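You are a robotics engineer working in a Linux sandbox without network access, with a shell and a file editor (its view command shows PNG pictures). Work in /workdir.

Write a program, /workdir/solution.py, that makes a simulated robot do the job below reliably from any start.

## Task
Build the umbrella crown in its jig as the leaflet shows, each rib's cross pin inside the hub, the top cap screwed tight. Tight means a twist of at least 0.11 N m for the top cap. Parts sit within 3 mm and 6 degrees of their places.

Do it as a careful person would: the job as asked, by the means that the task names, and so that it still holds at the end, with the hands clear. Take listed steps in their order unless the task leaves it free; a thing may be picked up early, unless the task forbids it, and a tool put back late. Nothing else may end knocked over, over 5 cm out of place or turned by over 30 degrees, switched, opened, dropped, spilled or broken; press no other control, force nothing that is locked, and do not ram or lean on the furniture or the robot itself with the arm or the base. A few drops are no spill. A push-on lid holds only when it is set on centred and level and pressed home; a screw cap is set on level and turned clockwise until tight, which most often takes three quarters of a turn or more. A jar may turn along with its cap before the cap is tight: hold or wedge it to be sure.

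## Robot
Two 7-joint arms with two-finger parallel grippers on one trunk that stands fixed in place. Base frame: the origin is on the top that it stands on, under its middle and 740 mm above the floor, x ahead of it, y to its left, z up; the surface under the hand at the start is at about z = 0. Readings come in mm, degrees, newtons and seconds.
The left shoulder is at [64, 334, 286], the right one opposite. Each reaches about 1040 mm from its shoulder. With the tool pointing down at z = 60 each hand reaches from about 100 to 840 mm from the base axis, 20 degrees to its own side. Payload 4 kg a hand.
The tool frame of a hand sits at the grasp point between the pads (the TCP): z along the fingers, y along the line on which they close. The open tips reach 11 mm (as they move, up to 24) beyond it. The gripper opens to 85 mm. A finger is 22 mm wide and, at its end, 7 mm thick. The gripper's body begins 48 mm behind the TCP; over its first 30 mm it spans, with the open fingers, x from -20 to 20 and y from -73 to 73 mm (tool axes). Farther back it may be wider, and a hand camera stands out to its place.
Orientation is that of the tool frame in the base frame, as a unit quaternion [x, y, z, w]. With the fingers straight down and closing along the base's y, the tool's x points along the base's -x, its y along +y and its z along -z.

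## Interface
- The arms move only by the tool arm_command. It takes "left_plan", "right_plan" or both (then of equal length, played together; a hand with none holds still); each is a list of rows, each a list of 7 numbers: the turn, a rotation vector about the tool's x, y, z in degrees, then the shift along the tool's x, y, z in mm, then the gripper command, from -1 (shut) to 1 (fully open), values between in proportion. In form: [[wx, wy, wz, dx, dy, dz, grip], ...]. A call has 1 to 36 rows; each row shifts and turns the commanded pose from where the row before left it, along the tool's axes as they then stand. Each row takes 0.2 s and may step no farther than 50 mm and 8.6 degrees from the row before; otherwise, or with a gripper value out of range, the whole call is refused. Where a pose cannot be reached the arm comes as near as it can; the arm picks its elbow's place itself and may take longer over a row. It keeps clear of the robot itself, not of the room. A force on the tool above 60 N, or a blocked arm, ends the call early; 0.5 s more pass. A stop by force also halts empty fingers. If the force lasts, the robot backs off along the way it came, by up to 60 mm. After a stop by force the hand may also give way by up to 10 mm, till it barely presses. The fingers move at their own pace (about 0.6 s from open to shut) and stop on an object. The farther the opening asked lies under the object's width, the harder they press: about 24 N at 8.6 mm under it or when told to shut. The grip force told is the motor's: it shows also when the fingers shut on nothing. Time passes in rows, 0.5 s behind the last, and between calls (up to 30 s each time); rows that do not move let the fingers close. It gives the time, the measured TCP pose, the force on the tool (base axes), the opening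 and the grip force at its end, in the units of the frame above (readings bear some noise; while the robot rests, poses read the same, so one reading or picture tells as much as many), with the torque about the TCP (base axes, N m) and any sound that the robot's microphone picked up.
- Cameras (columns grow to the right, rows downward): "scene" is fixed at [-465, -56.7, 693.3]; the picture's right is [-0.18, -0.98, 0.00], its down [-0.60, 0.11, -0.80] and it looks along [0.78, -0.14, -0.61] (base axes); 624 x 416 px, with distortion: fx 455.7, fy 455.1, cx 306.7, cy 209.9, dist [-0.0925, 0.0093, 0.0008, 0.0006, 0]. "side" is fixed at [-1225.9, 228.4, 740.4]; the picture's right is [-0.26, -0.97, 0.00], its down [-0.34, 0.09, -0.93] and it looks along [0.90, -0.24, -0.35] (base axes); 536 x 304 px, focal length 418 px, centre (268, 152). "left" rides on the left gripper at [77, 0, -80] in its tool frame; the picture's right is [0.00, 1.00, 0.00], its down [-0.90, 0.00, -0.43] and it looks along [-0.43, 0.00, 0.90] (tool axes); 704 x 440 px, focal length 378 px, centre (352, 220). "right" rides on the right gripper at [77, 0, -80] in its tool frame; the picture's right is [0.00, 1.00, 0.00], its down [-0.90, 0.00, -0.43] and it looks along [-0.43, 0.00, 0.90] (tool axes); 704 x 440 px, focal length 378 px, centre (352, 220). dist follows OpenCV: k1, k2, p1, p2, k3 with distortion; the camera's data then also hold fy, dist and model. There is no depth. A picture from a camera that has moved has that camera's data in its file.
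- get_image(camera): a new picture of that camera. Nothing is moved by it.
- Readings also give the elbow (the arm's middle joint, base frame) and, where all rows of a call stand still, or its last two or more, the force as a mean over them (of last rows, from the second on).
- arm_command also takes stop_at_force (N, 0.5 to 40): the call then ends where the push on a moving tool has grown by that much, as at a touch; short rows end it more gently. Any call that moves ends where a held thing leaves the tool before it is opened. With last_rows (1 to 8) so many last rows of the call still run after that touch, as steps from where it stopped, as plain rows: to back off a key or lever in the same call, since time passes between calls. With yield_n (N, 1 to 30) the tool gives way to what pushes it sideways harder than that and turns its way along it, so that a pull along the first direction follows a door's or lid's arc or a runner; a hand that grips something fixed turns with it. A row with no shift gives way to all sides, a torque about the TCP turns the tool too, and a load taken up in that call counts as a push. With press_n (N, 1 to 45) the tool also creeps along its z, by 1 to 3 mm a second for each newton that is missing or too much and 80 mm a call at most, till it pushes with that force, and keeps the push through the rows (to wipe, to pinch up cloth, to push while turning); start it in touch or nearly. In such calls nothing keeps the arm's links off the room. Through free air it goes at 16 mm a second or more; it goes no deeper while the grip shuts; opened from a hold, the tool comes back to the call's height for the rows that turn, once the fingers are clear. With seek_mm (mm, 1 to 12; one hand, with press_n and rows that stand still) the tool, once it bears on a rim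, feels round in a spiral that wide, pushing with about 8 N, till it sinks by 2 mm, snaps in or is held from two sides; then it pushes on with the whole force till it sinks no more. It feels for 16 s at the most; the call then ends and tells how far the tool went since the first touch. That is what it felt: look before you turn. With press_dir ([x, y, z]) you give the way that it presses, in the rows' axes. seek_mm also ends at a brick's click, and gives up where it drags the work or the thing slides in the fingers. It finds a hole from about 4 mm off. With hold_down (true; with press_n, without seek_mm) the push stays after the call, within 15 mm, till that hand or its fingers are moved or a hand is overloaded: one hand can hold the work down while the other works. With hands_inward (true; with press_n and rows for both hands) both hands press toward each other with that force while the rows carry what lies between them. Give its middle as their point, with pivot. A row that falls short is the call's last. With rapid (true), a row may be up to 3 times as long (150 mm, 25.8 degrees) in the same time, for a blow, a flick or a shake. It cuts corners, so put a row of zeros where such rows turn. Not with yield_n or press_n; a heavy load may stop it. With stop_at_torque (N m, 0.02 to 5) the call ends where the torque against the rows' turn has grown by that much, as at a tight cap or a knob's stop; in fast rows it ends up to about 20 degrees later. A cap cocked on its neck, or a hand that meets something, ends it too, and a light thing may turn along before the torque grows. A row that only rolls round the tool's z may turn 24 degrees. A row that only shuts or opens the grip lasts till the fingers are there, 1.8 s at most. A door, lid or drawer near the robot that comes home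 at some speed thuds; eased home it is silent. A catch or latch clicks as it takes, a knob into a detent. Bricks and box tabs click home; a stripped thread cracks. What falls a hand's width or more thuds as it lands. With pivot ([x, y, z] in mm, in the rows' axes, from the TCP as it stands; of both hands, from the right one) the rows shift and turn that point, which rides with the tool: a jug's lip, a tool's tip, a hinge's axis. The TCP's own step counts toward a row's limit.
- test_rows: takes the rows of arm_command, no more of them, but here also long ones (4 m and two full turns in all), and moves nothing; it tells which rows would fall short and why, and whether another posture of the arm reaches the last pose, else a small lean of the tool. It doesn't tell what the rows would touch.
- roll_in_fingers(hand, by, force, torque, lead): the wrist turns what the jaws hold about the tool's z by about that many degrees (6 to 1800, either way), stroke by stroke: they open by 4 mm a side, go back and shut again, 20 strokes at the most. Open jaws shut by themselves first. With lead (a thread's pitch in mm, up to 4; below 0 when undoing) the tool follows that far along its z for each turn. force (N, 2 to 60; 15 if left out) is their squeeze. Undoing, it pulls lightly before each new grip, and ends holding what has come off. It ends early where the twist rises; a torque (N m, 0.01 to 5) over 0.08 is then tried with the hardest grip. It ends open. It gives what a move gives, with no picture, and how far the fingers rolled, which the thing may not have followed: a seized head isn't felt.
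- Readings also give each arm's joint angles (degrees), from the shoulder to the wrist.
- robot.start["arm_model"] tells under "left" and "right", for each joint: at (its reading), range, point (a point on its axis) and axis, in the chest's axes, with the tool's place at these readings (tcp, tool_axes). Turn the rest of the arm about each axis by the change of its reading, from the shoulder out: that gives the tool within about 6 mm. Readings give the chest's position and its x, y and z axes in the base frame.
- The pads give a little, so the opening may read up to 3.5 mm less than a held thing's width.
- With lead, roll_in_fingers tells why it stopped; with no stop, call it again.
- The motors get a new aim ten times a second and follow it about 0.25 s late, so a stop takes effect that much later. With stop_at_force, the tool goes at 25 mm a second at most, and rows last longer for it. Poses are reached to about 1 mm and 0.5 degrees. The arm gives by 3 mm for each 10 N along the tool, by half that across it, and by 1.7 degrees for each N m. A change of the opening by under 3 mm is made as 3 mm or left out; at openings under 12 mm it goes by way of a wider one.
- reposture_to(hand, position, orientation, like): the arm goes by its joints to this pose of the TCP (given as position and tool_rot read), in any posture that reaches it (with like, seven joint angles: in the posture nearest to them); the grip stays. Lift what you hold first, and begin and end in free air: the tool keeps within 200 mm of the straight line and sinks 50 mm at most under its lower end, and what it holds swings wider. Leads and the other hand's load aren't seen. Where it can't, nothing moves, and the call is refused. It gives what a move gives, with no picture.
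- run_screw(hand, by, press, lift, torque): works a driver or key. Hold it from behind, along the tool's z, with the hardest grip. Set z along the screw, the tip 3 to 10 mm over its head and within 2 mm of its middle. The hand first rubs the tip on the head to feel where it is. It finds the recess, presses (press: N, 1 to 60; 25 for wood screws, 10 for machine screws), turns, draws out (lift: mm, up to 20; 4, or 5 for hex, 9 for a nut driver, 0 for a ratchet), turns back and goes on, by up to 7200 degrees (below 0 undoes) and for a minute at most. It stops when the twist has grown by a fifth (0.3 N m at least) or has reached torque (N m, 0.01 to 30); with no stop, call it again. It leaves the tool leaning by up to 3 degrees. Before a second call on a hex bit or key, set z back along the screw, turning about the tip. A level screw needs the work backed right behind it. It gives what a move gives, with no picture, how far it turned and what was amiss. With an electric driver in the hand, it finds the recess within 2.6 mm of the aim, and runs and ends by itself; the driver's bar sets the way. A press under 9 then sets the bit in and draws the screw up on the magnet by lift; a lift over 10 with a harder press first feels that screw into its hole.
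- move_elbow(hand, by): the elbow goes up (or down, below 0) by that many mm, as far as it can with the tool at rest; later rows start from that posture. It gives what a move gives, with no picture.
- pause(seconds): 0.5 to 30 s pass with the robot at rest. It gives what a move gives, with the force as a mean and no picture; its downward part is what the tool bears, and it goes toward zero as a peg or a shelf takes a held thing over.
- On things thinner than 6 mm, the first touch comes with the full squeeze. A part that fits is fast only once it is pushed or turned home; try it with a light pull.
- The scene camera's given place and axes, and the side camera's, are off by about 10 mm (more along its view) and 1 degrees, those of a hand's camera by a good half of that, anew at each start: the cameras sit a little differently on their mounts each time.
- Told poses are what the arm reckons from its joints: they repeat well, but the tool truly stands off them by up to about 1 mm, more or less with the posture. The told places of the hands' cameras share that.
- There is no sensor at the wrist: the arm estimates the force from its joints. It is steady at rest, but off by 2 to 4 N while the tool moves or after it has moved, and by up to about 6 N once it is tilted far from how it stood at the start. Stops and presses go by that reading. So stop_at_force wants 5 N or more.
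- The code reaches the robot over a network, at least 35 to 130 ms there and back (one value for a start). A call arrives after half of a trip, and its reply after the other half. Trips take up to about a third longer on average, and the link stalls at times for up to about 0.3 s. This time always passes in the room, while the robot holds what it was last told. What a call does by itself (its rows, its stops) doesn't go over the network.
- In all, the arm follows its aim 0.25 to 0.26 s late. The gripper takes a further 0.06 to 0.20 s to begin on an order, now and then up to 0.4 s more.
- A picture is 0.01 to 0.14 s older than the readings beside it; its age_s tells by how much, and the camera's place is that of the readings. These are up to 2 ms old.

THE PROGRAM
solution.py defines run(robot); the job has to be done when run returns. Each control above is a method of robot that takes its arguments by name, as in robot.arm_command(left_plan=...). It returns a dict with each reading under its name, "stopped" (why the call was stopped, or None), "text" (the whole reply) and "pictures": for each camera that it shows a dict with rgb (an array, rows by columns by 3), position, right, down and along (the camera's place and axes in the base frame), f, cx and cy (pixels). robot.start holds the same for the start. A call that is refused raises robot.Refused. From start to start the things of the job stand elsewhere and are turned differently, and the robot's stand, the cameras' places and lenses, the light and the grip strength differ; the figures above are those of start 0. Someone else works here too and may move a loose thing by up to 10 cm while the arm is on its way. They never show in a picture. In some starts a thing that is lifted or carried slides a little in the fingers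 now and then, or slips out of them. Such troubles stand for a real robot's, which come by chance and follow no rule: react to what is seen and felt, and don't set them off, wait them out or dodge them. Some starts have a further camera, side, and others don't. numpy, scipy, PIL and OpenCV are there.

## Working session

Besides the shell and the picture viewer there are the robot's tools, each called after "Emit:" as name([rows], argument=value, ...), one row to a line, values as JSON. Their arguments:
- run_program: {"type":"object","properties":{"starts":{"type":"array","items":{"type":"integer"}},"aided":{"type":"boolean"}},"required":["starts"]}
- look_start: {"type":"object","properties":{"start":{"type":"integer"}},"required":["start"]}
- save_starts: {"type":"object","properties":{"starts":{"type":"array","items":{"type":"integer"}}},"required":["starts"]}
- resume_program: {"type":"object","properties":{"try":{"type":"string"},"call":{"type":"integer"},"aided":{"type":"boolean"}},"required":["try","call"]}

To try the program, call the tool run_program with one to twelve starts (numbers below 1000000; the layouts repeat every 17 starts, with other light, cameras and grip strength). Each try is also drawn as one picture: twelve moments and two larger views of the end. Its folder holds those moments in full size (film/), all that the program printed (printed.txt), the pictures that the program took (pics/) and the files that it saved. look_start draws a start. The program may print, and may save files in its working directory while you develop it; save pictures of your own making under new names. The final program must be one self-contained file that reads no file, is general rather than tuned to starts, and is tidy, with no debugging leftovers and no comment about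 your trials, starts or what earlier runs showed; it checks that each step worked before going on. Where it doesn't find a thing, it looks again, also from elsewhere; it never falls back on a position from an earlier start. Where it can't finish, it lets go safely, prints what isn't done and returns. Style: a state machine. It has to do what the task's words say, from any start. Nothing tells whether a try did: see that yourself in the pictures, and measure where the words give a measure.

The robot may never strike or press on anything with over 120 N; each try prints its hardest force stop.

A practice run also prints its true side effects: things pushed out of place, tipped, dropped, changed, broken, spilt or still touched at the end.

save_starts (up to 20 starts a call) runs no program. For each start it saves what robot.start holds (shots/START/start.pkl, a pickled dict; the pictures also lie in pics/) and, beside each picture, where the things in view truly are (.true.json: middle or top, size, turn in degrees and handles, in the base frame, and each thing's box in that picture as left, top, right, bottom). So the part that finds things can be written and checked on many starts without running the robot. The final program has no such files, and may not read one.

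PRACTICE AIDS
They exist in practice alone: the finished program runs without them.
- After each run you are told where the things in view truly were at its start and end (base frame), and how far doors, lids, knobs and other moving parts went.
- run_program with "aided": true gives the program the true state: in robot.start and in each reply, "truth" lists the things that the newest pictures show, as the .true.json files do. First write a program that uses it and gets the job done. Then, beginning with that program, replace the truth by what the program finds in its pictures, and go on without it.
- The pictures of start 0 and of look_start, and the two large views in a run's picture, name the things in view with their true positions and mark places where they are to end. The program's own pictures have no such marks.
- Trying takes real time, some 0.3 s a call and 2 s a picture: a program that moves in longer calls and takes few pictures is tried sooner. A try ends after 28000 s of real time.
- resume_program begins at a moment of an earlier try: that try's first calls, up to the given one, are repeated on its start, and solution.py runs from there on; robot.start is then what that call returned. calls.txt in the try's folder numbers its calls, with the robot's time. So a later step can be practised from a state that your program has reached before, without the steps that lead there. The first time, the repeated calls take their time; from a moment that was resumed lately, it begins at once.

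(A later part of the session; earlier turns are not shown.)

```bash
cd /workdir && cat src/h_job.py
```

```text
# ---------------------------------------------------------------- the job

LEANS = (0, 12, -12, 24, -24, 36, -36, 44, -48)
FINE_LEANS = [side * lean for lean in (0.1, 4, 8, 12, 18, 24, 30, 36, 42, 48) for side in (1, -1)]
TIGHT_TWIST, LEAST_THREAD, MOST_THREAD, SOCKET_PLAY = 0.22, 900, 2600, 4
STATES_PER_STEP, MOST_RAKES = 130, 12


class Job(Hands):
    """The state machine: each state is a method that returns the next one, or None at the end."""

    def __init__(self, robot):
        super().__init__(robot)
        self.room = np.array([robot.start["pictures"]["scene"]["position"], OPEN_ROOM])
        self.todo, self.troubles, self.patience, self.views = list(STEPS), 0, 12, []
        self.sighting = self.plan = self.taking = self.goal = self.held = self.grip_view = None
        self.exact = self.missing = False
        self.lookouts, self.visited, self.finds, self.turned = None, [], [], 0

    @property
    def step(self):
        return self.todo[0]

    def hold(self, held):
        """Notes the part's pose in the hand; None if the hand is empty."""
        self.held = held
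        self.arm.load = NO_LOAD if held is None else self.step.balls(held)
        self.arm.load_gap = 0 if held is None else self.arm.gap

    def let_go(self, opening):
        self.hold(None)
        self.arm.set_gap(opening)

    # -------- finding

    def survey(self):
        """Finds the jig, the leaflet, the walls and the parts, from above."""
        for arm in self.arms:
            arm.move(arm.aim.at_height(400))
        if self.views:
            self.views += self.look_round(self.arm.aim.p + 90 * heading(self.troubles * 120))
        else:
            for self.arm in self.arms:
                self.views += self.look_round(self.arm.aim.p)
                self.park(self.arms[0])
        near = find_jig(self.views)
        if near is None:
            raise Trouble("the jig is not found")
        self.views += self.calibrate(near)
        for view in self.views:
            if view.hand == self.arm.hand:
                view.set_mount(self.arm.mount)
        leaflet, shoulders = find_leaflet(self.views, self.arm.jig), [arm.shoulder for arm in self.arms]
        if leaflet is None and self.troubles < 2:
            raise Trouble("the leaflet is not found")
        self.bench = Bench(self.arm.jig, leaflet, Walls(self.views, self.arm.jig, shoulders, self.room), shoulders)
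        self.bench.update(self.views)
        for arm in self.arms:
            arm.walls = self.bench.walls
        self.views, self.troubles, self.patience = [], 0, STATES_PER_STEP
        log("SEEN", leaflet and (leaflet.p, leaflet.yaw), {n: [(s.pose.p[:2].round().tolist(), round(s.score, 2)) for s in v[:6 if n == "rib" else 2]] for n, v in self.bench.seen.items()})
        return self.choose

    def choose(self):
        """Picks the part for the next step and a way to grip it."""
        if not self.todo:
            return self.finish
        log("STEP", self.step.name, self.step.sector)
        if self.missing:
            return self.search
        step, bench = self.step, self.bench
        for self.sighting in bench.likely(step.name):
            part = self.sighting.pose
            if bench.floor(part.apply(step.kind.middle)) and step.kind.span(part)[1] < 50:
                self.plan = self.plan_grip(part) or (self.troubles % 2 and self.plan_grip(part, -1))
                if self.plan:
                    return self.approach
                self.plan = self.troubles < MOST_RAKES and plan_rake(bench, self.arms, step, part)
                if self.plan:
                    return self.rake
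        for least, self.sighting in product((1.5, -8), bench.likely(step.name)):
            self.plan = self.plan_grip(self.sighting.pose, least)
            if self.plan:
                return self.approach
        return self.search

    def miss(self, *places):
        """Notes that the part is to be looked for, beginning at these places and where it seemed to be."""
        places += tuple(s.pose.p for s in self.bench.seen[self.step.name][:3] if not s.stray)
        self.missing, self.visited, self.finds = True, [], []
        self.lookouts = self.bench.lookouts(places)

    def search(self):
        """Looks for the part from the next lookout; in a second round also where other things seemed to be."""
        step, bench = self.step, self.bench
        if self.lookouts is None:
            self.miss()
        elif not self.lookouts and bench.trusted:
            bench.trusted = False
            self.miss(*[pose.p for name, pose, _ in bench.things() if KINDS[name].colour == step.kind.colour])
        if not self.lookouts:
            print(f"No {step.name} is found that a hand can grip.")
            return self.give_up
        place = self.lookouts.pop(0)
        views = self.look_at(place)
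        self.visited.append(place)
        if self.grip_view and step.name != "cap" and norm(place - bench.jig.p) < 60 and self.is_seated(views):
            bench.loose[step.name] -= 1
            return self.advance
        if step.name == "shaft" and bench.shaft_waits:
            self.missing = not any(s.score > 0.12 for s in bench.update(views, place, 250)["shaft"])
            return self.choose
        if len(views) > 1:
            self.finds = locate(views, step.kind, bench, place)
        log("SEARCH", place, [(f.pose.p.round(1).tolist(), round(f.pose.tilt), round(f.support, 2), round(f.agreement, 2)) for f in self.finds], len(views))
        for find in self.finds:
            middle = find.pose.apply(step.kind.middle) * FLAT
            if find.support + find.agreement > 0.9 and min(norm(middle - p) for p in self.visited) > 70:
                self.lookouts.insert(0, middle)
                break
            if find.support + find.agreement > 1.0 and find.agreement > 0.56:
                bench.add_stray(step.name, find.pose)
                self.missing = False
                return self.choose
        return self.search

    def is_seated(self, views):
        """Whether the views show the part in its place in the crown."""
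        step, jig = self.step, self.arm.jig
        goal = step.goals(jig)[0]
        screen = Shape(Placed(JIG, jig), *[Placed(SHAFT, STEPS[0].goals(jig)[0])][:len(self.bench.built)])
        found = fit(views, step.kind.shape, goal, [1.5, 1.5, 0, 0, 0, 2 if step.kind.period else 0],
                    screen=screen.hides)
        log("CHECK", step.name, found.pose.p - goal.p, round(found.pose.yaw - goal.yaw, 1), round(found.support, 2), found.count)
        return found.support > step.proof and norm(found.pose.p - goal.p) < 2.5

    # -------- taking a part

    def plan_grip(self, part, least=1.5):
        """The best way for a hand to grip the part: so that it goes straight into the crown, if that can be.

        Grips with little room count too where the roomy one lies near the other arm, or after some trouble.
        """
        plan = (least > 0 and self.grip_among(part, least, True)) or self.grip_among(part, least, False)
        if plan and least > 0 and (self.troubles > 2 or self.bench.crowding(plan.arm.shoulder, plan.way[1].p)):
            return min(filter(None, [plan, self.grip_among(part, -3, False)]), key=lambda option: option.cost)
        return plan

    def grip_among(self, part, least, direct):
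        """The best way to come to the part and to take it away again, among the direct grips or all; or None."""
        step, bench = self.step, self.bench
        low, high = step.kind.span(part)
        off_axis = norm((part.apply(step.kind.middle) - bench.jig.p)[:2])
        threaded = off_axis < 8 and low > 8 and part.tilt < 20
        guided = threaded or (step.name == "shaft" and part.tilt < 20) or low > 95
        clear = max(high + 90, SAFE_HEIGHT if off_axis < 190 else 0)

        def allowed(plan):
            out, grip = plan.way[0].p - plan.way[1].p, step.upper_side(part).inverse() @ plan.way[1]
            if direct and all(plan.arm.posture([goal.at_height(z) @ grip for z in (CRUISE_HEIGHT, step.end)]) is None
                              for goal in step.goals(bench.jig)[:3]):
                return False
            return guided or bench.clearance(along([Pose(9 * unit(out)), Pose(out)], 5), step.balls(part), part.p) > 0

        if direct and step.upper_side(part).R[2, 2] < 0.997:
            return None
        leans, options = (0,) if direct or threaded else LEANS if least > 0 else FINE_LEANS, []
        for tool, opening, cost, width in step.grips(part, leans, bench.floor(part.p), least < 0):
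            if least < 0 and bench.clearance([tool], hand_balls(opening), part.p) < least:
                continue
            way = [backed(tool, (clear + 24 - tool.p[2]) / max(0.85, -tool.R[2, 2])), tool]
            options += [Plan(arm, way, opening, cost + 12 * (arm is not self.arm), width) for arm in self.arms]
        plan = best_plan(bench, options, part.p, least, allowed)
        log("PLAN", direct, plan and (plan.arm.hand, plan.way[1].p, round(wrap(plan.way[1].yaw + 180)), round(plan.way[1].tilt), plan.opening, round(plan.cost), plan.joints.round()))
        return plan

    def approach(self):
        """Goes over the part and looks where it is now; it may have been moved."""
        step, bench, old = self.step, self.bench, self.sighting
        if self.plan.cost > HANDOVER_COST - 15:
            for arm in self.arms:
                if arm.jig is None:
                    self.use(arm)
        self.use(self.plan.arm)
        self.arm.ask_gap(self.plan.opening)
        self.travel(self.plan.way[0], self.plan.joints)
        view = self.arm.look()
        fresh = [s for s in bench.update([view], old.pose.p, 130).get(step.name, []) if s.score > 0.12]
        log("REFIND", [(s.pose.p.round(1).tolist(), round(s.pose.yaw, 1), round(s.score, 2)) for s in fresh])
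        if fresh and not old.stray:
            self.sighting = min(fresh, key=lambda s: norm(s.pose.p - old.pose.p))
        elif old.pose.tilt < 1:
            self.confirm(view)
        return self.descend

    def confirm(self, view):
        """Corrects the pose of the chosen, upright part by a view; returns the change."""
        step, bench, part = self.step, self.bench, self.sighting.pose
        kind, foot = (KINDS["stand"], Pose(6 * UP)) if bench.shaft_waits else (step.kind, Pose())
        base = part @ foot.inverse()
        found = kind.settle(view, base)
        spin = wrap(found.pose.yaw - base.yaw, 30 if bench.shaft_waits else kind.period) if kind.period else 0
        log("NEAR", found.pose.p - base.p, round(spin, 1), round(found.support, 2))
        if found.support < 0.36:
            bench.forget(step.name, part.p)
            self.miss(part.p)
            self.missing = self.sighting.stray or not bench.likely(step.name) or step.name != "rib"
            raise Trouble(f"the {step.name} is not where it was seen")
        self.sighting = self.sighting._replace(pose=Pose(found.pose.p, turn_z(spin) @ base.R) @ foot)
        return self.sighting.pose @ part.inverse()

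    def descend(self):
        """Settles the grip, comes near the part and looks at it once more."""
        step, arm, part = self.step, self.arm, self.sighting.pose
        self.plan = self.plan_grip(part) or self.plan_grip(part, max(-8, -3 - self.troubles))
        if self.plan is None:
            self.bench.forget(step.name, part.p)
            self.miss(part.p)
            self.missing = not self.bench.likely(step.name)
            raise Trouble(f"there is no room to grip the {step.name}")
        if self.plan.arm is not arm:
            return self.approach
        high, tool = self.plan.way
        arm.ask_gap(self.plan.opening)
        if norm(high.p - arm.aim.p) > 25 or np.abs(self.plan.joints - arm.joints).max() > 12:
            self.travel(high, self.plan.joints)
        self.go(high, backed(tool, max(0, step.kind.span(part)[1] + 24 - tool.p[2]) + 20), rest=2)
        self.exact = part.tilt < 1 and (step.name != "shaft" or self.bench.shaft_waits)
        if self.exact:
            change = self.confirm(arm.look())
            if norm(change.apply(tool.p) - tool.p) > 6 or abs(change.yaw) > 8:
                self.go(high)
                return self.descend
            self.plan = self.plan._replace(way=[change @ high, change @ tool])
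        return self.grasp

    def grasp(self):
        """Shuts the fingers on the part and lifts it clear."""
        step, arm, bench, part = self.step, self.arm, self.bench, self.sighting.pose
        high, tool = self.plan.way
        self.go(backed(tool, max(0, step.kind.span(part)[1] + 24 - tool.p[2]) + 5), step=16)
        arm.move(tool, step=5, rest=1, stop_at_force=9)
        if norm(arm.pose.p - tool.p) < 5:
            arm.set_gap(0)
        log("GRIP", arm.gap, arm.pose.p - tool.p)
        if not -1.4 < arm.gap - self.plan.width < (2.8 if step.kind.length else 1.4):
            arm.set_gap(max(self.plan.opening, arm.gap + 10))
            arm.move(high, step=15)
            bench.forget(step.name, part.p)
            self.miss(part.p)
            raise Trouble(f"the fingers missed the {step.name}")
        held = step.in_jaws(arm.pose.inverse() @ part, arm.gap)
        self.exact &= step.skew(held) < 5 or step.name == "shaft"
        self.grip_view = arm.look()
        if self.exact and step.name != "shaft":
            spread = [2, 2, 0, 0, 0, 3 if step.kind.period else 0]
            found = fit([self.grip_view], step.kind.shape, arm.pose @ held, spread)
            log("HELD", held.p, (arm.pose.inverse() @ found.pose).p - held.p, round(found.support, 2))
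            held = arm.pose.inverse() @ found.pose
        self.hold(held)
        bench.take(step.name, part.p)
        if step.name == "cap" and norm((part.p - bench.jig.p)[:2]) < 4 and part.p[2] > 120 and part.tilt < 10:
            arm.press(6)
            return self.tighten
        self.turned = 0
        if step.name == "shaft" and part.tilt < 20:
            self.go(arm.aim.shifted(30 * UP), step=10)
        elif tool.tilt > 3:
            self.go(high, step=25)
        return self.route

    def route(self):
        """Decides where the part goes from this grip: into the crown, onto the bench or into the other hand."""
        step, arm = self.step, self.arm
        if self.exact or (step.name == "shaft" and step.skew(self.held) < 40):
            self.plan = self.plan_seat()
            if self.plan:
                return self.carry
        if step.name != "shaft" and step.stands(self.held, round(arm.gap)):
            self.plan = self.plan_spot(Pose(), lambda part: self.grip_among(part, 4, True))
            if self.plan:
                return self.set_down
        if self.other.jig is not None:
            self.plan, self.taking = plan_handover(self.bench, step, arm, self.held, self.other, self.spots())
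            if self.plan:
                return self.hand_over
        return self.lay_aside

    # -------- moving a part to a better grip

    def rake(self):
        """Pushes a part that lies where no hand can grip it toward the jig's edge, with the fingers' tips."""
        arm, (high, start, end, away) = self.plan.arm, self.plan.way
        log("RAKE", arm.hand, start.p, end.p - start.p, round(wrap(start.yaw + 180)), round(start.tilt), self.plan.joints.round(), self.plan.cost)
        self.use(arm)
        arm.ask_gap(0)
        self.travel(high, self.plan.joints)
        self.troubles += 1
        arm.failures.append(away)
        self.bench.forget(self.step.name, self.sighting.pose.p)
        self.miss(self.sighting.pose.apply(self.step.kind.middle) + (end.p - start.p) / 2)
        if not arm.move(start, step=5, rest=1, stop_at_force=13):
            arm.move(end, step=4, stop_at_force=13)
            log("PUSHED", arm.pose.p - end.p, arm.read("ft_force"))
        self.go(backed(arm.aim, 120), step=15)
        return self.search

    def spots(self):
        """Bare places on the bench, the handiest first."""
        arm, bench = self.arm, self.bench
        spots = [p for p in bench.bare()
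                 if 165 < norm(p - bench.jig.p) < 450 and 270 < norm((p - arm.shoulder)[:2]) < 660]
        return sorted(spots, key=lambda p: norm((p - arm.pose.p)[:2]) + norm(p - bench.jig.p))[:60]

    def plan_spot(self, lie, handy):
        """A way to put the part, lying so, on a bare spot where it is handy; or None."""
        arm, bench, best = self.arm, self.bench, None
        for rank, spot in enumerate(self.spots()):
            tools = [upright(spot, yaw) @ lie @ self.held.inverse() for yaw in range(0, 360, 30)]
            options = [Plan(arm, [tool.shifted(90 * UP), tool], round(arm.gap) + 16, rank / 3) for tool in tools]
            plan = best_plan(bench, options, least=6, allowed=lambda plan: bench.clearance(plan.way[1:], arm.load) > 20)
            if plan and (not best or plan.cost < best.cost) and handy(plan.way[1] @ self.held):
                best = plan
            if best and best.cost < rank / 3 + 8:
                break
        log("SPOT", best and (best.way[1].p, round(best.way[1].tilt), best.joints.round(), round(best.cost)))
        return best

    def lay_aside(self):
        """Plans to put the part down on the open bench, on the side on which it lay."""
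        kind = self.step.kind
        pose = kind.at_rest(self.arm.pose @ self.held, 0)
        self.plan = self.plan_spot(pose.shifted(-pose.apply(kind.middle) * FLAT), self.plan_grip)
        if self.plan is None:
            raise Trouble(f"there is no place to put the {self.step.name} down")
        return self.set_down

    def set_down(self):
        """Puts the part on the bench, to be gripped afresh."""
        step, arm = self.step, self.arm
        high, tool = self.plan.way
        self.travel(high, self.plan.joints)
        self.go(tool.shifted(12 * UP), step=20)
        why = arm.move(tool.shifted(-9 * UP), step=4, stop_at_force=6)
        log("DOWN", arm.pose.p - tool.p, why)
        self.insist("it has come down on something" if arm.pose.p[2] > tool.p[2] + 9 else None)
        pose = tool @ self.held
        self.let_go(self.plan.opening)
        self.bench.loose[step.name] += 1
        if step.upper_side(pose).R[2, 2] > 0.9999 and step.name != "shaft":
            self.bench.add_stray(step.name, pose)
        else:
            self.miss(pose.apply(step.kind.middle))
        self.go(high, step=15)
        return self.choose

    def hand_over(self):
        """Passes the part to the other hand, which takes it as from above."""
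        step, giver, taker, giving, taking = self.step, self.arm, self.other, self.plan, self.taking
        log("HANDOVER", giving.way[0].p, giving.joints.round(), taking.way[1].p, taking.joints.round())
        self.travel(giving.way[0], giving.joints)
        try:
            self.arm = taker
            taker.ask_gap(taking.opening)
            self.travel(taking.way[0], taking.joints)
            self.go(taking.way[1], step=5, rest=2, stop_at_force=10)
            part = giver.pose @ self.held
            log("BEFORE", taker.look().gap)
            taker.set_gap(0)
            log("TAKEN", taker.gap, taker.read("ft_force"))
            if not -1.6 < taker.gap - taking.width < (2.8 if step.kind.length else 1.6):
                raise Trouble(f"the other hand missed the {step.name}")
        except Trouble:
            taker.set_gap(taking.opening)
            if norm(taker.pose.p - taking.way[1].p) < 70:
                taker.move(taking.way[0], step=15)
            self.park(taker)
            raise
        finally:
            self.arm = giver
        self.let_go(giving.opening)
        self.arm = taker
        self.hold(step.in_jaws(taker.pose.inverse() @ part, taker.gap))
        self.exact = False
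        giver.move(giving.way[1], step=12)
        self.use(taker)
        return self.route

    # -------- building

    def plan_seat(self):
        """A way from the jig's edge over the crown and down to the part's place; or None."""
        step, arm, options = self.step, self.arm, []
        out = bearing((arm.pose @ self.held).p - arm.jig.p)
        edges = [(aside, 165) for aside in (0, 40, -40, 80, -80)] + [(0, 1)]
        for goal, (aside, radius) in product(step.goals(arm.jig), edges):
            edge = Pose(arm.jig.p + radius * heading(out + aside) + CRUISE_HEIGHT * UP, goal.R)
            places = edge, goal.at_height(CRUISE_HEIGHT), goal.at_height(step.end)
            way = [place @ self.held.inverse() for place in places]
            options.append(Plan(arm, way, round(arm.gap) + 11, abs(aside) / 10 + 30 / radius))
        balls = np.vstack([hand_balls(round(arm.gap)), arm.load])
        return best_plan(self.bench, options, least=-3,
                         allowed=lambda plan: self.bench.clearance(plan.way[:1], balls) > 7)

    def carry(self):
        """Takes the part to the jig's edge and looks whether it still sits in the fingers as it did."""
        step, arm, shape = self.step, self.arm, self.step.kind.shape
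        self.goal = (self.plan.way[2] @ self.held).at_height(step.seat)
        log("PLACE", self.plan.way[2].p, round(wrap(self.plan.way[2].yaw + 180)), self.plan.joints.round(), round(self.plan.cost))
        self.travel(self.plan.way[0], self.plan.joints)
        if step.name != "shaft":
            view = arm.look()
            if has_slid(self.grip_view, view, shape.bodies(self.grip_view.tool @ self.held)):
                self.hold(in_hand(view, shape, arm.pose, self.held))
                self.exact = False
                return self.route
        return self.seat

    def over_seat(self, z):
        """The tool's pose with the part's foot at a height over its place."""
        return self.goal.at_height(z) @ self.held.inverse()

    def is_down(self):
        """Whether the hand has the part as far down as it has to go, by the arm's readings."""
        foot = (self.arm.pose @ self.held).p
        return foot[2] - self.step.end < self.step.slack and norm((foot - self.goal.p)[:2]) < 6

    def seat(self):
        """Lowers the part till it bears; feels round where it bears too early."""
        step, arm = self.step, self.arm
        self.go(self.over_seat(CRUISE_HEIGHT), rest=1)
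        self.go(self.over_seat(step.entry + (4 if self.exact else 12)), step=14)
        for remedy in [*step.remedies, None]:
            why = arm.move(arm.aim.at_height(self.over_seat(step.end - step.beyond).p[2]), step=5, stop_at_force=8)
            log("SEAT", step.name, (arm.pose @ self.held).p - self.goal.p, why)
            self.insist(why if why and "left the tool" in why else None)
            if remedy and not self.is_down():
                self.feel(*remedy)
            if self.is_down():
                return self.tighten if step.name == "cap" else self.release
            if norm(((arm.pose @ self.held).p - self.goal.p)[:2]) > 6:
                break
        self.go(arm.aim.at_height(self.over_seat(CRUISE_HEIGHT).p[2]), step=12)
        self.exact = False
        raise Trouble(f"the {step.name} does not go into its place")

    def feel(self, remedy, amount):
        """Brings a part that bears too early over the middle of its place, or presses it in a spiral or a turn."""
        step, arm = self.step, self.arm
        foot = (arm.pose @ self.held).p
        if remedy == "centre":
            arm.move(arm.aim.shifted((self.goal.p - foot) * FLAT + amount * UP), rest=1)
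        elif remedy == "sight" and foot[2] > step.entry - 7:
            self.hold(arm.pose.inverse() @ (arm.pose @ self.held).at_height(step.entry))
            self.go(self.over_seat(step.entry + amount), step=14, rest=2)
            self.hold(swung(arm.look(), arm.pose, self.held))
            self.go(self.over_seat(step.entry + amount), self.over_seat(step.entry + 10), step=14)
        elif remedy == "seek":
            arm.press(9, seek_mm=amount)
        elif remedy == "spin":
            part = arm.aim @ self.held
            arm.press(6, arm.aim.spun(part.p, wrap(self.goal.yaw + amount - part.yaw, 120) * UP))
        log("FEEL", remedy, amount, (arm.pose @ self.held).p - self.goal.p, arm.reply["stopped"])
        self.insist(None)

    def tighten(self):
        """Screws the cap down, stroke by stroke, till the twist rises twice in a row."""
        arm, stroke, rises = self.arm, 100, 0
        centre = arm.aim.p
        self.hold(None)
        self.bench.loose["cap"] = 1
        self.miss(centre)
        while rises < 2:
            rolled, tight = arm.screw(stroke, TIGHT_TWIST)
            self.turned, stroke, rises = self.turned + rolled, 200, (rises + 1) * tight
            log("ROLL", rolled, tight, self.turned, arm.pose.p, arm.gap)
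            if arm.gap < 27 or self.turned > MOST_THREAD or not (tight or rolled):
                arm.set_gap(42)
                self.turned = 0
                raise Trouble("the cap does not run down its thread")
            self.wind_back(vec(*centre[:2], self.step.seat + 22))
        if self.turned < LEAST_THREAD:
            return self.back_off
        self.bench.loose["cap"] = 0
        return self.straighten

    def wind_back(self, place):
        """Turns the open hand back round the cap, for a full stroke with the elbow in its place."""
        arm = self.arm
        arm.set_gap(42)
        tools = [Pose(place, tool_down(yaw)) for yaw in range(0, 360, 20)]
        options = [(tool, joints) for tool in tools for joints in [arm.posture([tool])] if joints is not None]
        tool, joints = min(options, key=lambda option: abs(option[1][6] + 100) + 3 * abs(option[1][2]))
        self.insist(arm.swing_to(tool, joints))
        self.go(tool, rest=1)

    def back_off(self):
        """Undoes a cap that jammed before it was down, to start it afresh."""
        arm, start = self.arm, self.arm.aim.shifted(2 * UP)
        for _ in range(int(self.turned / 160) + 2):
            self.go(start.spun(start.p, -160 * UP))
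            arm.set_gap(0)
            self.go(start)
            arm.set_gap(42)
        self.turned = 0
        raise Trouble("the cap jammed on its thread")

    def straighten(self):
        """Turns the whole crown back by the play in the jig's socket, which the tightening has taken up."""
        arm = self.arm
        arm.set_gap(0)
        arm.move(arm.aim.spun(arm.aim.p, SOCKET_PLAY * UP), rest=1)
        log("STRAIGHT", arm.gap, arm.read("ft_torque"), arm.read("ft_force"))
        arm.set_gap(42)
        arm.move(arm.aim.at_height(TIP_HEIGHT + 55), step=25)
        return self.advance

    def release(self):
        """Lets go of the part, and looks whether it sits in its place."""
        step, arm = self.step, self.arm
        self.let_go(arm.gap + 11)
        self.bench.loose[step.name] += 1
        self.miss(self.bench.jig.p)
        self.go(arm.aim.at_height(TIP_HEIGHT + 45), step=25, rest=2)
        if not self.is_seated([arm.look()]):
            raise Trouble(f"the {step.name} is not seen in its place")
        self.bench.loose[step.name] -= 1
        return self.advance

    def advance(self):
        """Goes on to the next step."""
        step = self.todo.pop(0)
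        self.bench.built.append((step.goals(self.bench.jig)[0], step.kind.bulk))
        self.troubles, self.patience, self.missing, self.lookouts = 0, STATES_PER_STEP, False, None
        self.bench.trusted, self.grip_view = True, None
        for arm in self.arms:
            arm.failures = []
        return self.choose

    # -------- when something goes wrong, and at the end

    def recover(self):
        """Finds out what the hand still holds, and goes on from there."""
        arm = self.arm
        self.troubles += 1
        if self.bench is None:
            return self.survey
        if self.plan:
            self.plan.arm.failures.append(self.plan.way[-1])
        arm.move(rest=2)
        if arm.has_lost_load():
            self.bench.loose[self.step.name] += 1
            self.miss((arm.pose @ self.held).apply(self.step.kind.middle))
            self.let_go(arm.load_gap + 12)
        if self.held is not None:
            return self.route if self.troubles % 4 else self.lay_aside
        if arm.aim.p[2] < SAFE_HEIGHT and arm.aim.tilt > 3:
            arm.move(backed(arm.aim, 110 if self.bench.floor(arm.aim.p) else 50), step=15)
        return self.choose

    def give_up(self):
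        """Puts down what the hand holds, takes the hand up and says what is left to do."""
        print("Not done:", ", ".join(step.name for step in self.todo))
        with suppress(Trouble):
            if self.held is not None:
                self.lay_aside()
                self.set_down()
        arm = self.arm
        if self.held is not None:
            arm.move(arm.aim.at_height(25), step=5, stop_at_force=6)
            self.let_go(arm.gap + 12)
        arm.move(arm.raised(arm.aim, max(260, arm.aim.p[2])))

    def finish(self):
        """Takes the hand clear of the crown."""
        self.arm.move(self.arm.raised(self.arm.aim, 260), rest=2)
        log("END", self.arm.look().gap)
        print("The crown is built.")


def run(robot):
    job = Job(robot)
    state = job.survey
    while state:
        log("STATE", state, job)
        job.patience -= 1
        try:
            state = state() if job.patience else job.give_up()
        except (Trouble, robot.Refused, ValueError) as trouble:
            log("TROUBLE", trouble)
            state = job.recover if job.patience > 0 else None
```

```bash
cd /workdir && cat src/d_find.py
```

```text
# ---------------------------------------------------------------- finding things on the bench


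def tinted(tints, colour):
    """How well tints lie in a colour's ranges of brightness, redness and blueness (0 to 1)."""
    low, high = np.array(colour, np.float32).T
    outside = np.maximum(low - tints, tints - high) / np.float32([0.3, 0.08, 0.1])
    return np.clip(0.5 - outside.max(-1), 0, 1)


WOOD = (-0.8, 0.6), (-0.1, 0.15), (-0.2, 0.12)
BLUE = (-1.0, 0.3), (-1.2, -0.34), (0.3, 1.2)
BLACK = (-4, -0.42), (-0.5, -0.06), (0.06, 0.6)
STEEL = (-0.6, 1.5), (-0.36, -0.1), (0.11, 0.45)
CREAM = (-0.3, 1.2), (-0.35, -0.09), (-0.2, 0.11)
BRASS = (-0.7, 1.5), (-0.3, 0.4), (-2.5, -0.28)
RED = (-1.2, 0.4), (0.27, 1.5), (-0.1, 0.6)
GREY = (-4, 1.5), (-0.43, -0.08), (0.08, 0.55)


class Chart:
    """A square lattice on a level."""

    def __init__(self, middle, half, cell, z):
        line = np.arange(-half, half + 0.1, cell)
        self.cell = cell
        self.points = np.stack(np.meshgrid(middle[0] + line, middle[1] + line, [z], indexing="ij"),
                               -1)[:, :, 0].astype(np.float32)

    def read(self, view):
        """The tints that a view shows on the lattice, and where it shows them."""
        pixels = view.project(self.points).astype(np.float32)
        ahead = view.camera.local(self.points)[..., 2] > 0.4 * norm(self.points - view.camera.p)
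        tints, clear = (cv2.remap(image, pixels, None, cv2.INTER_LINEAR)
                        for image in (view.tints, view.clear))
        return tints, clear * ahead.astype(np.float32)

    def mean(self, image, region, reach, yaw=0.0):
        """The image's mean over a region, a test of x and y, set on each cell and turned by yaw."""
        line = np.arange(-(reach // self.cell), reach // self.cell + 1) * self.cell
        x, y, _ = np.moveaxis(np.dstack(np.meshgrid(line, line, [0], indexing="ij")) @ turn_z(yaw), -1, 0)
        weights = region(x, y).astype(np.float32)
        return cv2.filter2D(image, -1, weights / weights.sum(), borderType=cv2.BORDER_CONSTANT)

    def overview(self, views, colour):
        """The share of the views that show each cell in a colour, and the best that any shows."""
        shown = [(tinted(tints, colour) * seen, seen) for tints, seen in map(self.read, views)]
        hits, seen = np.moveaxis(np.array(shown), 1, 0)
        return hits.sum(0) / (seen.sum(0) + 0.1), hits.max(0), seen.max(0)


def find_jig(views):
    """The rough place of the blue disc, or None."""
    chart = Chart([300, 0], 800, 5, Jig.FLOOR)
    blue = chart.overview(views, BLUE)[0]
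    score = (chart.mean(blue, lambda x, y: np.hypot(x, y) < Jig.RADIUS, 115)
             - chart.mean(blue, lambda x, y: np.abs(np.hypot(x, y) - 128) < 12, 140))
    return upright(chart.points.reshape(-1, 3)[score.argmax()] * [1, 1, 0]) if score.max() > 0.3 else None


def find_leaflet(views, jig):
    """The pose of the middle of the leaflet's lower edge, x pointing behind it, or None."""
    chart = Chart(jig.p, 600, 5, 0)
    _, wood, seen = chart.overview(views, WOOD)
    bench = np.maximum(wood, np.float32(norm(chart.points - jig.p) < Jig.RADIUS + 10))
    bench = cv2.morphologyEx(bench, cv2.MORPH_OPEN, np.ones((3, 3)))
    offsets, best = chart.points - jig.p, (0.0, None)
    for yaw in range(0, 360, 3):
        sheet = chart.mean(seen * (1 - bench), lambda x, y: (abs(x - 20) < 20) & (abs(y) < 210), 220, yaw)
        front = chart.mean(bench, lambda x, y: (abs(x + 12) < 12) & (abs(y) < 210), 220, yaw)
        sides = chart.mean(bench, lambda x, y: (abs(x - 20) < 20) & (abs(abs(y) - 235) < 25), 270, yaw)
        score = sheet * front * sides * (offsets @ heading(yaw) > 100) * (norm(offsets) < 400)
        if score.max() > best[0]:
            best = score.max(), upright(chart.points.reshape(-1, 3)[score.argmax()], yaw)
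    return best[1] if best[0] > 0.2 else None


class Walls:
    """The sides of the bare bench top, but for those that are open toward free points of the room."""

    def __init__(self, views, jig, shoulders, free):
        chart = Chart(jig.p, 900, 10, 0)
        share, best, _ = chart.overview(views, WOOD)
        wood = cv2.morphologyEx(np.uint8(best > 0.8), cv2.MORPH_OPEN, np.ones((5, 5)))
        _, labels, sizes, _ = cv2.connectedComponentsWithStats(wood)
        large = 1 + np.flatnonzero(sizes[1:, cv2.CC_STAT_AREA] > 0.15 * wood.sum())
        inside = [chart.points[np.isin(labels, large)]] + [p + ring(100, 0, pitch=40)[0] for p in shoulders]
        sides = ConvexHull(np.vstack(inside)[:, :2]).equations
        self.sides = sides[(free[:, :2] @ sides[:, :2].T + sides[:, 2] < 0).all(0)]
        self.bare = chart.points[cv2.erode(np.uint8(share > 0.6), np.ones((7, 7))) > 0]

    def distance(self, points):
        return -(points[:, :2] @ self.sides[:, :2].T + self.sides[:, 2]).max(1)


class Kind:
    """What a sort of part looks like: its shape, colour and size, and how it repeats when turned.

    A rod has a half length. level is the height at which the part is laid out, and a two-sided
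    part is the same when it is turned over.
    """

    def __init__(self, name, shape, colour, radius, height, period=None, length=0.0, level=0.0,
                 two_sided=False):
        self.name, self.shape, self.colour = name, shape, colour
        self.radius, self.height, self.length = radius, height, length
        self.period, self.level = period, level
        self.bulk = RIB_BULK if shape is RIB else shape
        self.middle = height / 2 * UP
        self.sides = [Pose(), Pose(height * UP, turn([180, 0, 0]))][:1 + two_sided]

    def axis(self, pose):
        """The direction of the long axis of a rib, or of the axis of another part."""
        return pose.R[:, 0 if self.shape is RIB else 2]

    def span(self, pose):
        """The heights of the lowest and the highest point."""
        heights = pose.apply(self.shape.points)[:, 2]
        return heights.min(), heights.max()

    @cached_property
    def facets(self):
        return ConvexHull(self.shape.points - self.middle).equations

    def at_rest(self, pose, floor):
        """The pose into which the part would topple from this one on a floor."""
        normals = self.facets[:, :3] @ pose.R.T
        down = normals[np.argmin(-self.facets[:, 3] / np.maximum(-normals[:, 2], 0.01) ** 0.3
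                                 + 99 * (normals[:, 2] > -0.75))]
        pose = pose.spun(pose.apply(self.middle), unit(np.cross(down, -UP)) * angle_between(down, -UP))
        return pose.shifted((floor - self.span(pose)[0]) * UP)

    def blobs(self, view, chart, tints, seen):
        """Strength and rough pose of each patch of this colour and size on a view's chart."""
        match = tinted(tints, self.colour) * seen
        ground = np.maximum(tinted(tints, WOOD), tinted(tints, BLUE) * (self.colour != BLUE))
        clutter = np.maximum(match, 0.7 * (1 - ground) * seen)
        rim = self.radius + (5 if self.length else 8 + self.height / 3)
        core, reach = max(2, 0.85 * self.radius), self.length + rim + 4
        yaws = np.arange(0, 180, 5.0) if self.length else [0.0]

        def away(x, y):
            return np.hypot(np.maximum(abs(x) - self.length, 0), y)

        scores = np.array([chart.mean(match, lambda x, y: away(x, y) <= core, reach, yaw)
                           - chart.mean(clutter, lambda x, y: abs(away(x, y) - rim) < 3, reach, yaw)
                           for yaw in yaws])
        score = scores.max(0)
        peaks = np.argwhere((score > 0.2) & (score == maximum_filter(score, 11)))
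        z = self.level + (self.height if self.height < 7 else self.height / 2)
        return [(score[i, k], upright(view.on_level(view.project(chart.points[i, k]), z),
                                      yaws[scores[:, i, k].argmax()]).at_height(self.level))
                for i, k in peaks]

    def settle(self, view, rough, screen=None):
        """Fits the shape near a rough pose."""
        step = max(0.5, norm(rough.p - view.camera.p) / 300)
        if self.length:
            yaws, spans = [-2, 0, 2, 178, 180, 182], ((20, step), (3, step))
        else:
            yaws, spans = np.arange(0, self.period or 1, 5), ((6, step), (6, step))
        pose = best_match(view, self.shape, [rough @ upright([0, 0, 0], yaw) for yaw in yaws],
                          grid(*spans, (0, 1), axes=rough.R), screen)
        return fit([view], self.shape, pose, [3, 3, 0, 0, 0, 4 if self.period else 0],
                   screen=screen, reaches=(3, 2, 1.5))

    def recognise(self, view, rough, screen=None):
        """Like settle, but without support where a part of the same colour fits better."""
        found = self.settle(view, rough, screen)
        rivals = [k for k in KINDS.values() if k.colour == self.colour == BLACK and k is not self]
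        if any(k.settle(view, rough, screen).support > found.support for k in rivals):
            return found._replace(support=0.0)
        return found


KINDS = {kind.name: kind for kind in (
    Kind("stand", STAND, BLUE, 26, 6, period=90),
    Kind("shaft", SHAFT, STEEL, 4.8, 118, period=60, length=50),
    Kind("runner", RUNNER, BLACK, 12.75, 32),
    Kind("spring", SPRING, STEEL, 7.4, 20, two_sided=True),
    Kind("hub", HUB, CREAM, 17.9, 21, period=60),
    Kind("rib", RIB, STEEL, 1.8, 6, period=360, length=50, level=12, two_sided=True),
    Kind("plate", PLATE, BRASS, 17, 9),
    Kind("washer", WASHER, RED, 11, 6, two_sided=True),
    Kind("cap", CAP, BLACK, 14, 18))}

# A stray is a part that was not found by the way in which such parts are laid out.
Sighting = namedtuple("Sighting", "pose score stray", defaults=[False])


class Bench:
    """What is known of the bench: the things that stay, and where the loose ones were seen."""

    def __init__(self, jig, leaflet, walls, shoulders):
        self.jig, self.leaflet, self.walls, self.shoulders = jig, leaflet, walls, np.array(shoulders)
        self.fixtures = [(jig, JIG), (Pose(), MAST)] + [(Pose(p * FLAT), ARM_BASE) for p in shoulders]
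        self.fixtures += [(leaflet, LEAFLET)] if leaflet else []
        self.seen = {name: [] for name in KINDS}
        self.loose = {name: 6 if name == "rib" else 1 for name in KINDS}
        self.built, self.rest, self.shaft_waits, self.trusted = [], [], True, True

    def likely(self, name):
        """The best sightings of a kind, as many as there are loose parts of it."""
        return [s for s in self.seen[name] if s.score > 0.04][:self.loose[name]]

    def floor(self, point):
        return Jig.FLOOR if norm((point - self.jig.p)[:2]) < Jig.RADIUS else 0.0

    def crowding(self, shoulder, point):
        """How closely an arm has to pass the other one to reach a point (0 where there is room)."""
        other = max(self.shoulders - shoulder, key=norm)
        return max(0, 200 - norm(np.linspace(0, point - shoulder, 20)[:, :2] - other[:2]).min())

    def screen(self, points, eye, grown=0.5):
        """Which points the fixtures hide from the eye."""
        return np.any([solid.hides(pose.local(points), pose.local(eye), grown)
                       for pose, solid in self.fixtures], 0)

    def is_open(self, point, eye):
        """Whether the eye can see a point that lies off the leaflet's foot."""
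        on_foot = self.leaflet and LEAFLET_FOOT.distance(self.leaflet.local(point[None]))[0] < 3
        return not on_foot and not self.screen(point[None], eye, 4)[0]

    def score_at(self, name, place):
        """The score of the likely sighting of a kind at a place, or 0."""
        return max([s.score for s in self.likely(name) if norm(s.pose.p - place) < 16 and not s.stray], default=0)

    def sight(self, views, names, middle=None, half=560):
        """Where the views show each of the named kinds, the likeliest place first."""
        middle = self.jig.p if middle is None else middle
        found = {name: [] for name in names}
        for view in views:
            centre = middle if half < 300 else view.on_level(view.centre + [0, 40], 0)
            chart = Chart(centre, min(half, 0.9 * view.camera.p[2]), 2.0, 10)
            tints, seen = chart.read(view)
            for name in names:
                kind = KINDS[name]
                blobs = [(strength, pose) for strength, pose in kind.blobs(view, chart, tints, seen)
                         if norm(pose.p - middle) < half and self.is_open(pose.apply(kind.middle), view.camera.p)]
                blobs.sort(key=lambda blob: -blob[0] - (self.score_at(name, blob[1].p) > 0))
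                for strength, pose in blobs[:8 if kind.colour == STEEL else 3]:
                    match = kind.recognise(view, pose, self.screen)
                    if match.support > 0.45 and match.count > 25:
                        nearness = 300 / max(200, norm(match.pose.p - view.camera.p))
                        found[name].append(Sighting(match.pose, nearness * strength * match.support ** 3))
        return {name: merged(sightings) for name, sightings in found.items()}

    def update(self, views, middle=None, half=560):
        """Takes in new views; what they should have shown again and do not becomes doubtful."""
        def in_view(point):
            return ((middle is None or norm(point - middle) < half)
                    and any(view.sees(point[None], 40)[0] and not self.screen(point[None], view.camera.p, 8)[0]
                            for view in views))

        strays = [s.pose.apply(KINDS[name].bulk.points) for name in KINDS for s in self.seen[name] if s.stray]
        names = [name for name in KINDS if name != "shaft" and self.loose[name] > sum(s.stray for s in self.seen[name])]
        fresh = self.sight(views, names, middle, half)
        if self.shaft_waits:
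            fresh["shaft"] = [s._replace(pose=shaft_in(s.pose, views[-1])) for s in fresh["stand"]]
        for name, sightings in fresh.items():
            sightings[:] = [s for s in sightings
                            if all(norm((points - s.pose.p)[:, :2]).min() > 12 for points in strays)]
            old = [s._replace(score=s.score * (0.2 if in_view(s.pose.p) and not s.stray else 1))
                   for s in self.seen[name] if s.stray or all(norm(s.pose.p - new.pose.p) > 16 for new in sightings)]
            again = [s._replace(score=max(s.score, self.score_at(name, s.pose.p))) for s in sightings]
            self.seen[name] = merged(again + old)
        return fresh

    def take(self, name, place):
        """Notes that a hand has taken a part."""
        if name == "rib" and place[2] > 8 and not self.floor(place):
            self.rest += [place] + [s.pose.p for s in self.likely(name) if not s.stray]
        for seen_as in KINDS.keys() - {"stand"}:
            self.forget(seen_as, place)
        self.loose[name] -= 1
        self.seen[name], self.shaft_waits = self.likely(name), False

    def bare(self):
        """Places on the open bench, away from all things and from the ribs' rest."""
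        rest = np.array(self.rest + [s.pose.p for s in self.likely("rib")] + [self.jig.p]) * FLAT
        return [p for p in self.walls.bare[(self.walls.bare[:, :2] // 10 % 3 == 0).all(1)]
                if norm(rest - p).min() > 95 and self.clearance([Pose(p)], np.array([[0, 0, 45, 45.0]])) >= 0]

    def lookouts(self, firsts):
        """Places from which the whole bench in reach is seen, beginning with the likeliest ones."""
        start = [*firsts, self.jig.p][0]
        others = sorted(self.walls.bare, key=lambda p: norm(p - start))
        near = [p for p in others if norm(p - start) < 260] if norm(self.jig.p - start) > 260 else []
        others = [p for p in others if norm(p - self.jig.p) < 540]
        places = []
        for group, apart in ((firsts, 100), (near, 200), ([self.jig.p], 55), (others, 200)):
            for p in group:
                if all(norm((p - q)[:2]) > apart for q in places) and norm((self.shoulders - p)[:, :2]).min() < 760:
                    places.append(p * FLAT)
        return places

    def add_stray(self, name, pose):
        self.seen[name].insert(0, Sighting(pose, 10.0, True))

    def forget(self, name, place):
        self.seen[name] = [s for s in self.seen[name] if norm(s.pose.p - place) > 15]

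    def things(self):
        """Name, pose and shape of each loose thing."""
        return [(name, s.pose, KINDS[name].bulk) for name in KINDS for s in self.likely(name)]

    def obstacles(self, but=None):
        """The solids that a hand has to keep off, but for the part at the place but."""
        return ([(pose, ARM_ROOM if shape is ARM_BASE else shape) for pose, shape in self.fixtures]
                + self.built + [(self.jig, DISC), (Pose(), self.walls)]
                + [(pose, shape) for name, pose, shape in self.things()
                   if but is None or name == "stand" or norm(pose.p - but) > 12])

    def known_bodies(self, sought):
        """Convex bodies that span all the things whose place is known, while one of a kind is sought."""
        solids = self.fixtures + self.built
        solids += [(s.pose, kind.bulk) for name, kind in KINDS.items()
                   for s in self.likely(name)[:self.loose[name] - (kind is sought)] if self.trusted]
        solids += [(self.leaflet, LEAFLET_FOOT)] if self.leaflet else []
        rim = self.jig.apply(ring(Jig.RADIUS, 0, pitch=12)[0])
        return ([body for pose, shape in solids for body in shape.bodies(pose)]
                + [np.array([a, b, a + Jig.FLOOR * UP, b + Jig.FLOOR * UP]) for a, b in zip(rim, np.roll(rim, 1, 0))])

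    def clearance(self, tools, balls, but=None):
        """The least distance from the obstacles of balls that ride on a tool at these poses."""
        centres = np.concatenate([tool.apply(balls[:, :3]) for tool in tools])
        radii = np.tile(balls[:, 3], len(tools))
        floor = (centres[:, 2] - radii)[radii > 10].min(initial=99)
        return min(floor, *[(solid.distance(pose.local(centres)) - radii).min()
                            for pose, solid in self.obstacles(but)])


def shaft_in(stand, view):
    """The shaft's pose in its stand: its flats lie along one pair of the stand's sides."""
    return best_match(view, SHAFT, [stand @ upright([0, 0, 6], yaw) for yaw in (0, 30)], np.zeros((1, 3)))


def has_slid(before, after, bodies):
    """Whether a part in the hand, which the bodies span in one view, shows elsewhere in a later one."""
    mask = before.covered(bodies) * before.clear
    edges = [norm(view.slopes[1]) / (norm(view.slopes[1]) + 4) for view in (before, after)]
    first, second = [image - cv2.GaussianBlur(image, (0, 0), 4) for image in edges]
    lag = max(range(-40, 41), key=lambda lag: (mask * first * np.roll(second, -lag, 0)).sum())
    log("INHAND", lag)
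    return abs(lag) > 3


def in_hand(view, shape, tool, held):
    """The pose of a part in the hand as a view shows it, if it may have slid or swung between the pads."""
    expected, axes = tool @ held, tool.R
    poses = [expected.spun(tool.apply(12 * UP), angle * axes[:, 1]) for angle in range(-16, 17, 2)]
    start = best_match(view, shape, poses, grid((7, 0.7), (0, 1), (8, 2), axes=axes))
    found = fit([view], shape, start, [2, 1.5, 2, 0, 4, 0], axes)
    log("REFIT", (tool.inverse() @ found.pose).p - held.p, turn_of(axes.T @ found.pose.R @ held.R.T), found.support)
    return tool.inverse() @ found.pose


def swung(view, tool, held):
    """The shaft's pose in the hand if it has swung between the pads, by where a view shows its foot."""
    poses = [(tool @ held).spun(tool.apply(12 * UP), angle * tool.R[:, 1]) for angle in np.arange(-16, 16.1, 0.25)]
    scores = [scan(view, SHAFT, pose, np.zeros((1, 3)), lambda points, _: pose.local(points)[:, 2] > 5)
              for pose in poses]
    log("SWUNG", np.argmax(scores) / 4 - 16, np.max(scores))
    return tool.inverse() @ poses[np.argmax(scores)]


def merged(sightings):
    """Joins the sightings of one place; the best of them gives the pose."""
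    groups = []
    for sighting in sorted(sightings, key=lambda s: -s.score):
        near = [i for i, group in enumerate(groups) if norm(group.pose.p - sighting.pose.p) < 16]
        if near:
            groups[near[0]] = groups[near[0]]._replace(score=groups[near[0]].score + 0.3 * sighting.score)
        else:
            groups.append(sighting)
    return sorted(groups, key=lambda s: -s.score)


# ---------------------------------------------------------------- finding a part however it lies


def unlike_disc(view, jig):
    """0 at the pixels that look like the jig's disc round them, whose sheen is nearly grey; else 1."""
    disc = view.covered([jig.apply(ring(Jig.RADIUS, Jig.FLOOR, pitch=12)[0])]) > 0
    if not disc.any():
        return 1
    signs = np.dstack([view.tints[..., 0] / 3, view.tints[..., 2] - view.tints[..., 1]])
    ground = np.where(disc[..., None], signs, np.median(signs[disc], 0))[::8, ::8]
    ground = cv2.resize(median_filter(ground, (11, 11, 1)), disc.shape[::-1])
    return np.where(disc, np.clip((norm(signs - ground) - 0.06) / 0.06, 0, 1), 1)


class Space:
    """How likely each cell of a block of space holds something of a kind's colour, by all views."""

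    HALF, CELL, TOP = 160.0, 2.0, 146.0

    def __init__(self, views, kind, bench, middle):
        line = np.arange(-self.HALF, self.HALF + 0.1, self.CELL)
        self.points = np.stack(np.meshgrid(middle[0] + line, middle[1] + line, np.arange(1, self.TOP, self.CELL),
                                           indexing="ij"), -1).astype(np.float32)
        colour = GREY if kind.colour in (STEEL, BLACK) else kind.colour
        mend = cv2.getStructuringElement(cv2.MORPH_ELLIPSE, (1, 1) if kind.length else (13, 13))
        known, self.masks, votes, voters = bench.known_bodies(kind), [], 0, 0.7
        for view in views:
            free = view.clear * (1 - cv2.dilate(view.covered(known), np.ones((5, 5))))
            hit = cv2.morphologyEx(tinted(view.tints, colour) * unlike_disc(view, bench.jig), cv2.MORPH_CLOSE, mend)
            self.masks.append((view, hit, free))
            image = np.dstack([free * (2.5 * hit - 1.5), free]).astype(np.float32)
            seen = view.sample(view.project(self.points), np.pad(image[1:-1, 1:-1], ((1, 1), (1, 1), (0, 0))))
            votes, voters = votes + seen[..., 0], voters + seen[..., 1]
        self.filled = np.maximum(votes / voters, 0)

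    def at(self, points):
        return map_coordinates(self.filled, np.moveaxis((points - self.points[0, 0, 0]) / self.CELL, -1, 0), order=1)

    def agreement(self, shape, pose):
        """How well the shape's outline and the patches of the colour cover each other (0 to 1)."""
        both, either = 0, 200
        for view, hit, free in self.masks:
            inside = view.covered(shape.bodies(pose))
            both += (inside * hit * free).sum()
            either += (np.maximum(inside, hit * cv2.dilate(inside, np.ones((11, 11)))) * free).sum()
        return both / either

    def lumps(self, radius, jig):
        """Frames in the middles of the fullest lone places about that large: low, or in the jig."""
        size = int(1.4 * radius / self.CELL) | 1
        mean = uniform_filter(self.filled, size, mode="constant")
        score = mean - uniform_filter(mean, (3 * size, 3 * size, 1), mode="constant")
        score *= (self.points[..., 2] < 36) | (norm(self.points[..., :2] - jig.p[:2]) < Jig.RADIUS)
        found, least = [], max(0.1, 0.4 * score.max())
        while len(found) < 4 and score.max() > least:
            found.append(Pose(self.points.reshape(-1, 3)[score.argmax()]))
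            score[(np.abs(self.points - found[-1].p) < [2 * radius, 2 * radius, 40]).all(-1)] = 0
        return found

    def rods(self, radius):
        """Frames in the middles of the likeliest thin rods as long as a rib, x along them."""
        cloud, weights = self.points[self.filled > 0.4], self.filled[self.filled > 0.4]
        found, chance = [], np.random.default_rng(0)
        while len(cloud) > 30 and len(found) < 6:
            a, b = cloud[chance.integers(len(cloud), size=(2, 4000))]
            keep = (norm(b - a) > 25) & (norm(b - a) < 115)
            if not keep.any():
                break
            middles, ways = (a + b)[keep] / 2, unit(b - a)[keep]
            sides = unit(np.cross(UP + [1e-3, 0, 0], ways))
            lines = middles[:, None] + np.arange(-104, 105, 2.0)[:, None] * ways[:, None]
            beside = np.minimum(*[self.at(lines + sign * (radius + 5) * sides[:, None]) for sign in (1, -1)])
            score = uniform_filter(np.maximum(self.at(lines) - beside, 0), (1, 57), mode="constant")
            i, k = np.unravel_index(score.argmax(), score.shape)
            if score[i, k] < 0.15:
                break
            frame = Pose(lines[i, k], np.stack([ways[i], sides[i], np.cross(ways[i], sides[i])], 1))
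            for _ in range(3):
                local = frame.local(cloud)
                near = (np.abs(local) < [60, radius + 2.5, 3 * radius + 5]).all(1)
                if near.sum() > 8:
                    (dy, dz), (y, z) = np.polyfit(local[near, 0], local[near, 1:], 1, w=weights[near])
                    frame = frame @ Pose([0, y, z], turn(np.degrees([0, -dz, dy])))
            found.append(frame)
            cloud, weights = cloud[~near], weights[~near]
        return found


def attitudes(kind):
    """The ways in which a part may be turned in the frame of a lump or a rod."""
    if kind.length:
        rolls = [turn([0, 90, 0]) @ turn_z(30)] if kind.name == "shaft" else [np.eye(3), turn([90, 0, 0])]
        return [turn_z(end + yaw) @ turn([0, pitch, 0]) @ roll
                for end, yaw, pitch, roll in product((0, 180), (-1.2, 0, 1.2), (-3, 0, 3), rolls)]
    tilts = [(0, 360), (20, 45), (42, 30), (64, 20), (85, 15)]
    tilts += [(180 - tilt, step) for tilt, step in tilts[:-1] if len(kind.sides) == 1]
    return [turn_z(yaw) @ turn([0, tilt, 0]) @ turn_z(spin) for tilt, step in tilts for yaw in range(0, 360, step)
            for spin in range(0, kind.period if kind.period and step == 360 else 1, 15)]


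Find = namedtuple("Find", "pose support agreement merit")


def locate(views, kind, bench, middle):
    """The places, unknown so far, at which several views show a part of a kind; the best first."""
    space, shape = Space(views, kind, bench, middle), kind.shape
    if shape is SPRING:
        views, shape = [view.painted(hit) for view, hit, _ in space.masks], Shape(Drum(7.3, 0, 20))

    def trials(poses, axes, spans, spread, bonus):
        matches = best_matches(views, shape, poses, grid(*spans, axes=axes), bench.screen)
        for way_up in (-1, 0, 1):
            for pose in [p for p in matches if round(p.R[2, 2]) == way_up][:2]:
                pose = fit(views, shape, pose, spread, axes, bench.screen, (4, 3, 2, 1.5)).pose
                found = fit(views, shape, pose, spread[:3] + [0, 0, 0], axes, bench.screen, (1.5,))
                agreement = space.agreement(kind.shape, found.pose)
                sunk = max(0, -1.5 - kind.span(found.pose)[0])
                merit = found.support + agreement + 0.2 * np.log(found.count + 1) - 0.1 * sunk + bonus
                yield Find(found.pose, found.support, agreement, merit)

    finds = []
    if not kind.length and norm(middle - bench.jig.p) < 60:
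        poses = [bench.jig @ upright(80 * UP, yaw) for yaw in range(0, kind.period or 1, 10)]
        on_shaft = trials(poses, np.eye(3), ((1, 1), (1, 1), (50, 1)), [2, 2, 2, 0, 0, 8 if kind.period else 0], 0)
        finds += [find._replace(support=find.support + 0.1) for find in on_shaft]
    for seed in space.rods(kind.radius) if kind.length else space.lumps(kind.radius, bench.jig):
        poses = [seed @ Pose(-R @ kind.middle, R) for R in attitudes(kind)]
        spans = ((24, 1.5), (2, 1), (6, 2)) if kind.length else ((5, 1), (5, 1), (12, 2))
        options = list(trials(poses, seed.R, spans, [3, 3, 3, 0 if kind.length else 8, 8, 8], 0))
        for floor in {bench.floor(seed.p), kind.level}:
            options += trials([kind.at_rest(pose, floor) for pose in poses], turn_z(seed.yaw),
                              (*spans[:2], (0, 1)), [3, 3, 0, 0, 0, 8], 0.12)
        if options:
            best = max(options, key=lambda find: find.merit)
            rested = kind.at_rest(best.pose, bench.floor(best.pose.apply(kind.middle)))
            if not kind.length and norm(rested.apply(shape.points) - best.pose.apply(shape.points)).max() < 4:
                best = best._replace(pose=rested)
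            centre = best.pose.apply(kind.middle)
            hovers = centre[2] > 70 and norm((centre - bench.jig.p)[:2]) > 140
            finds += [] if hovers or bench.screen(centre[None], centre + UP)[0] else [best]
    return sorted(finds, key=lambda find: -find.support - find.agreement)
```

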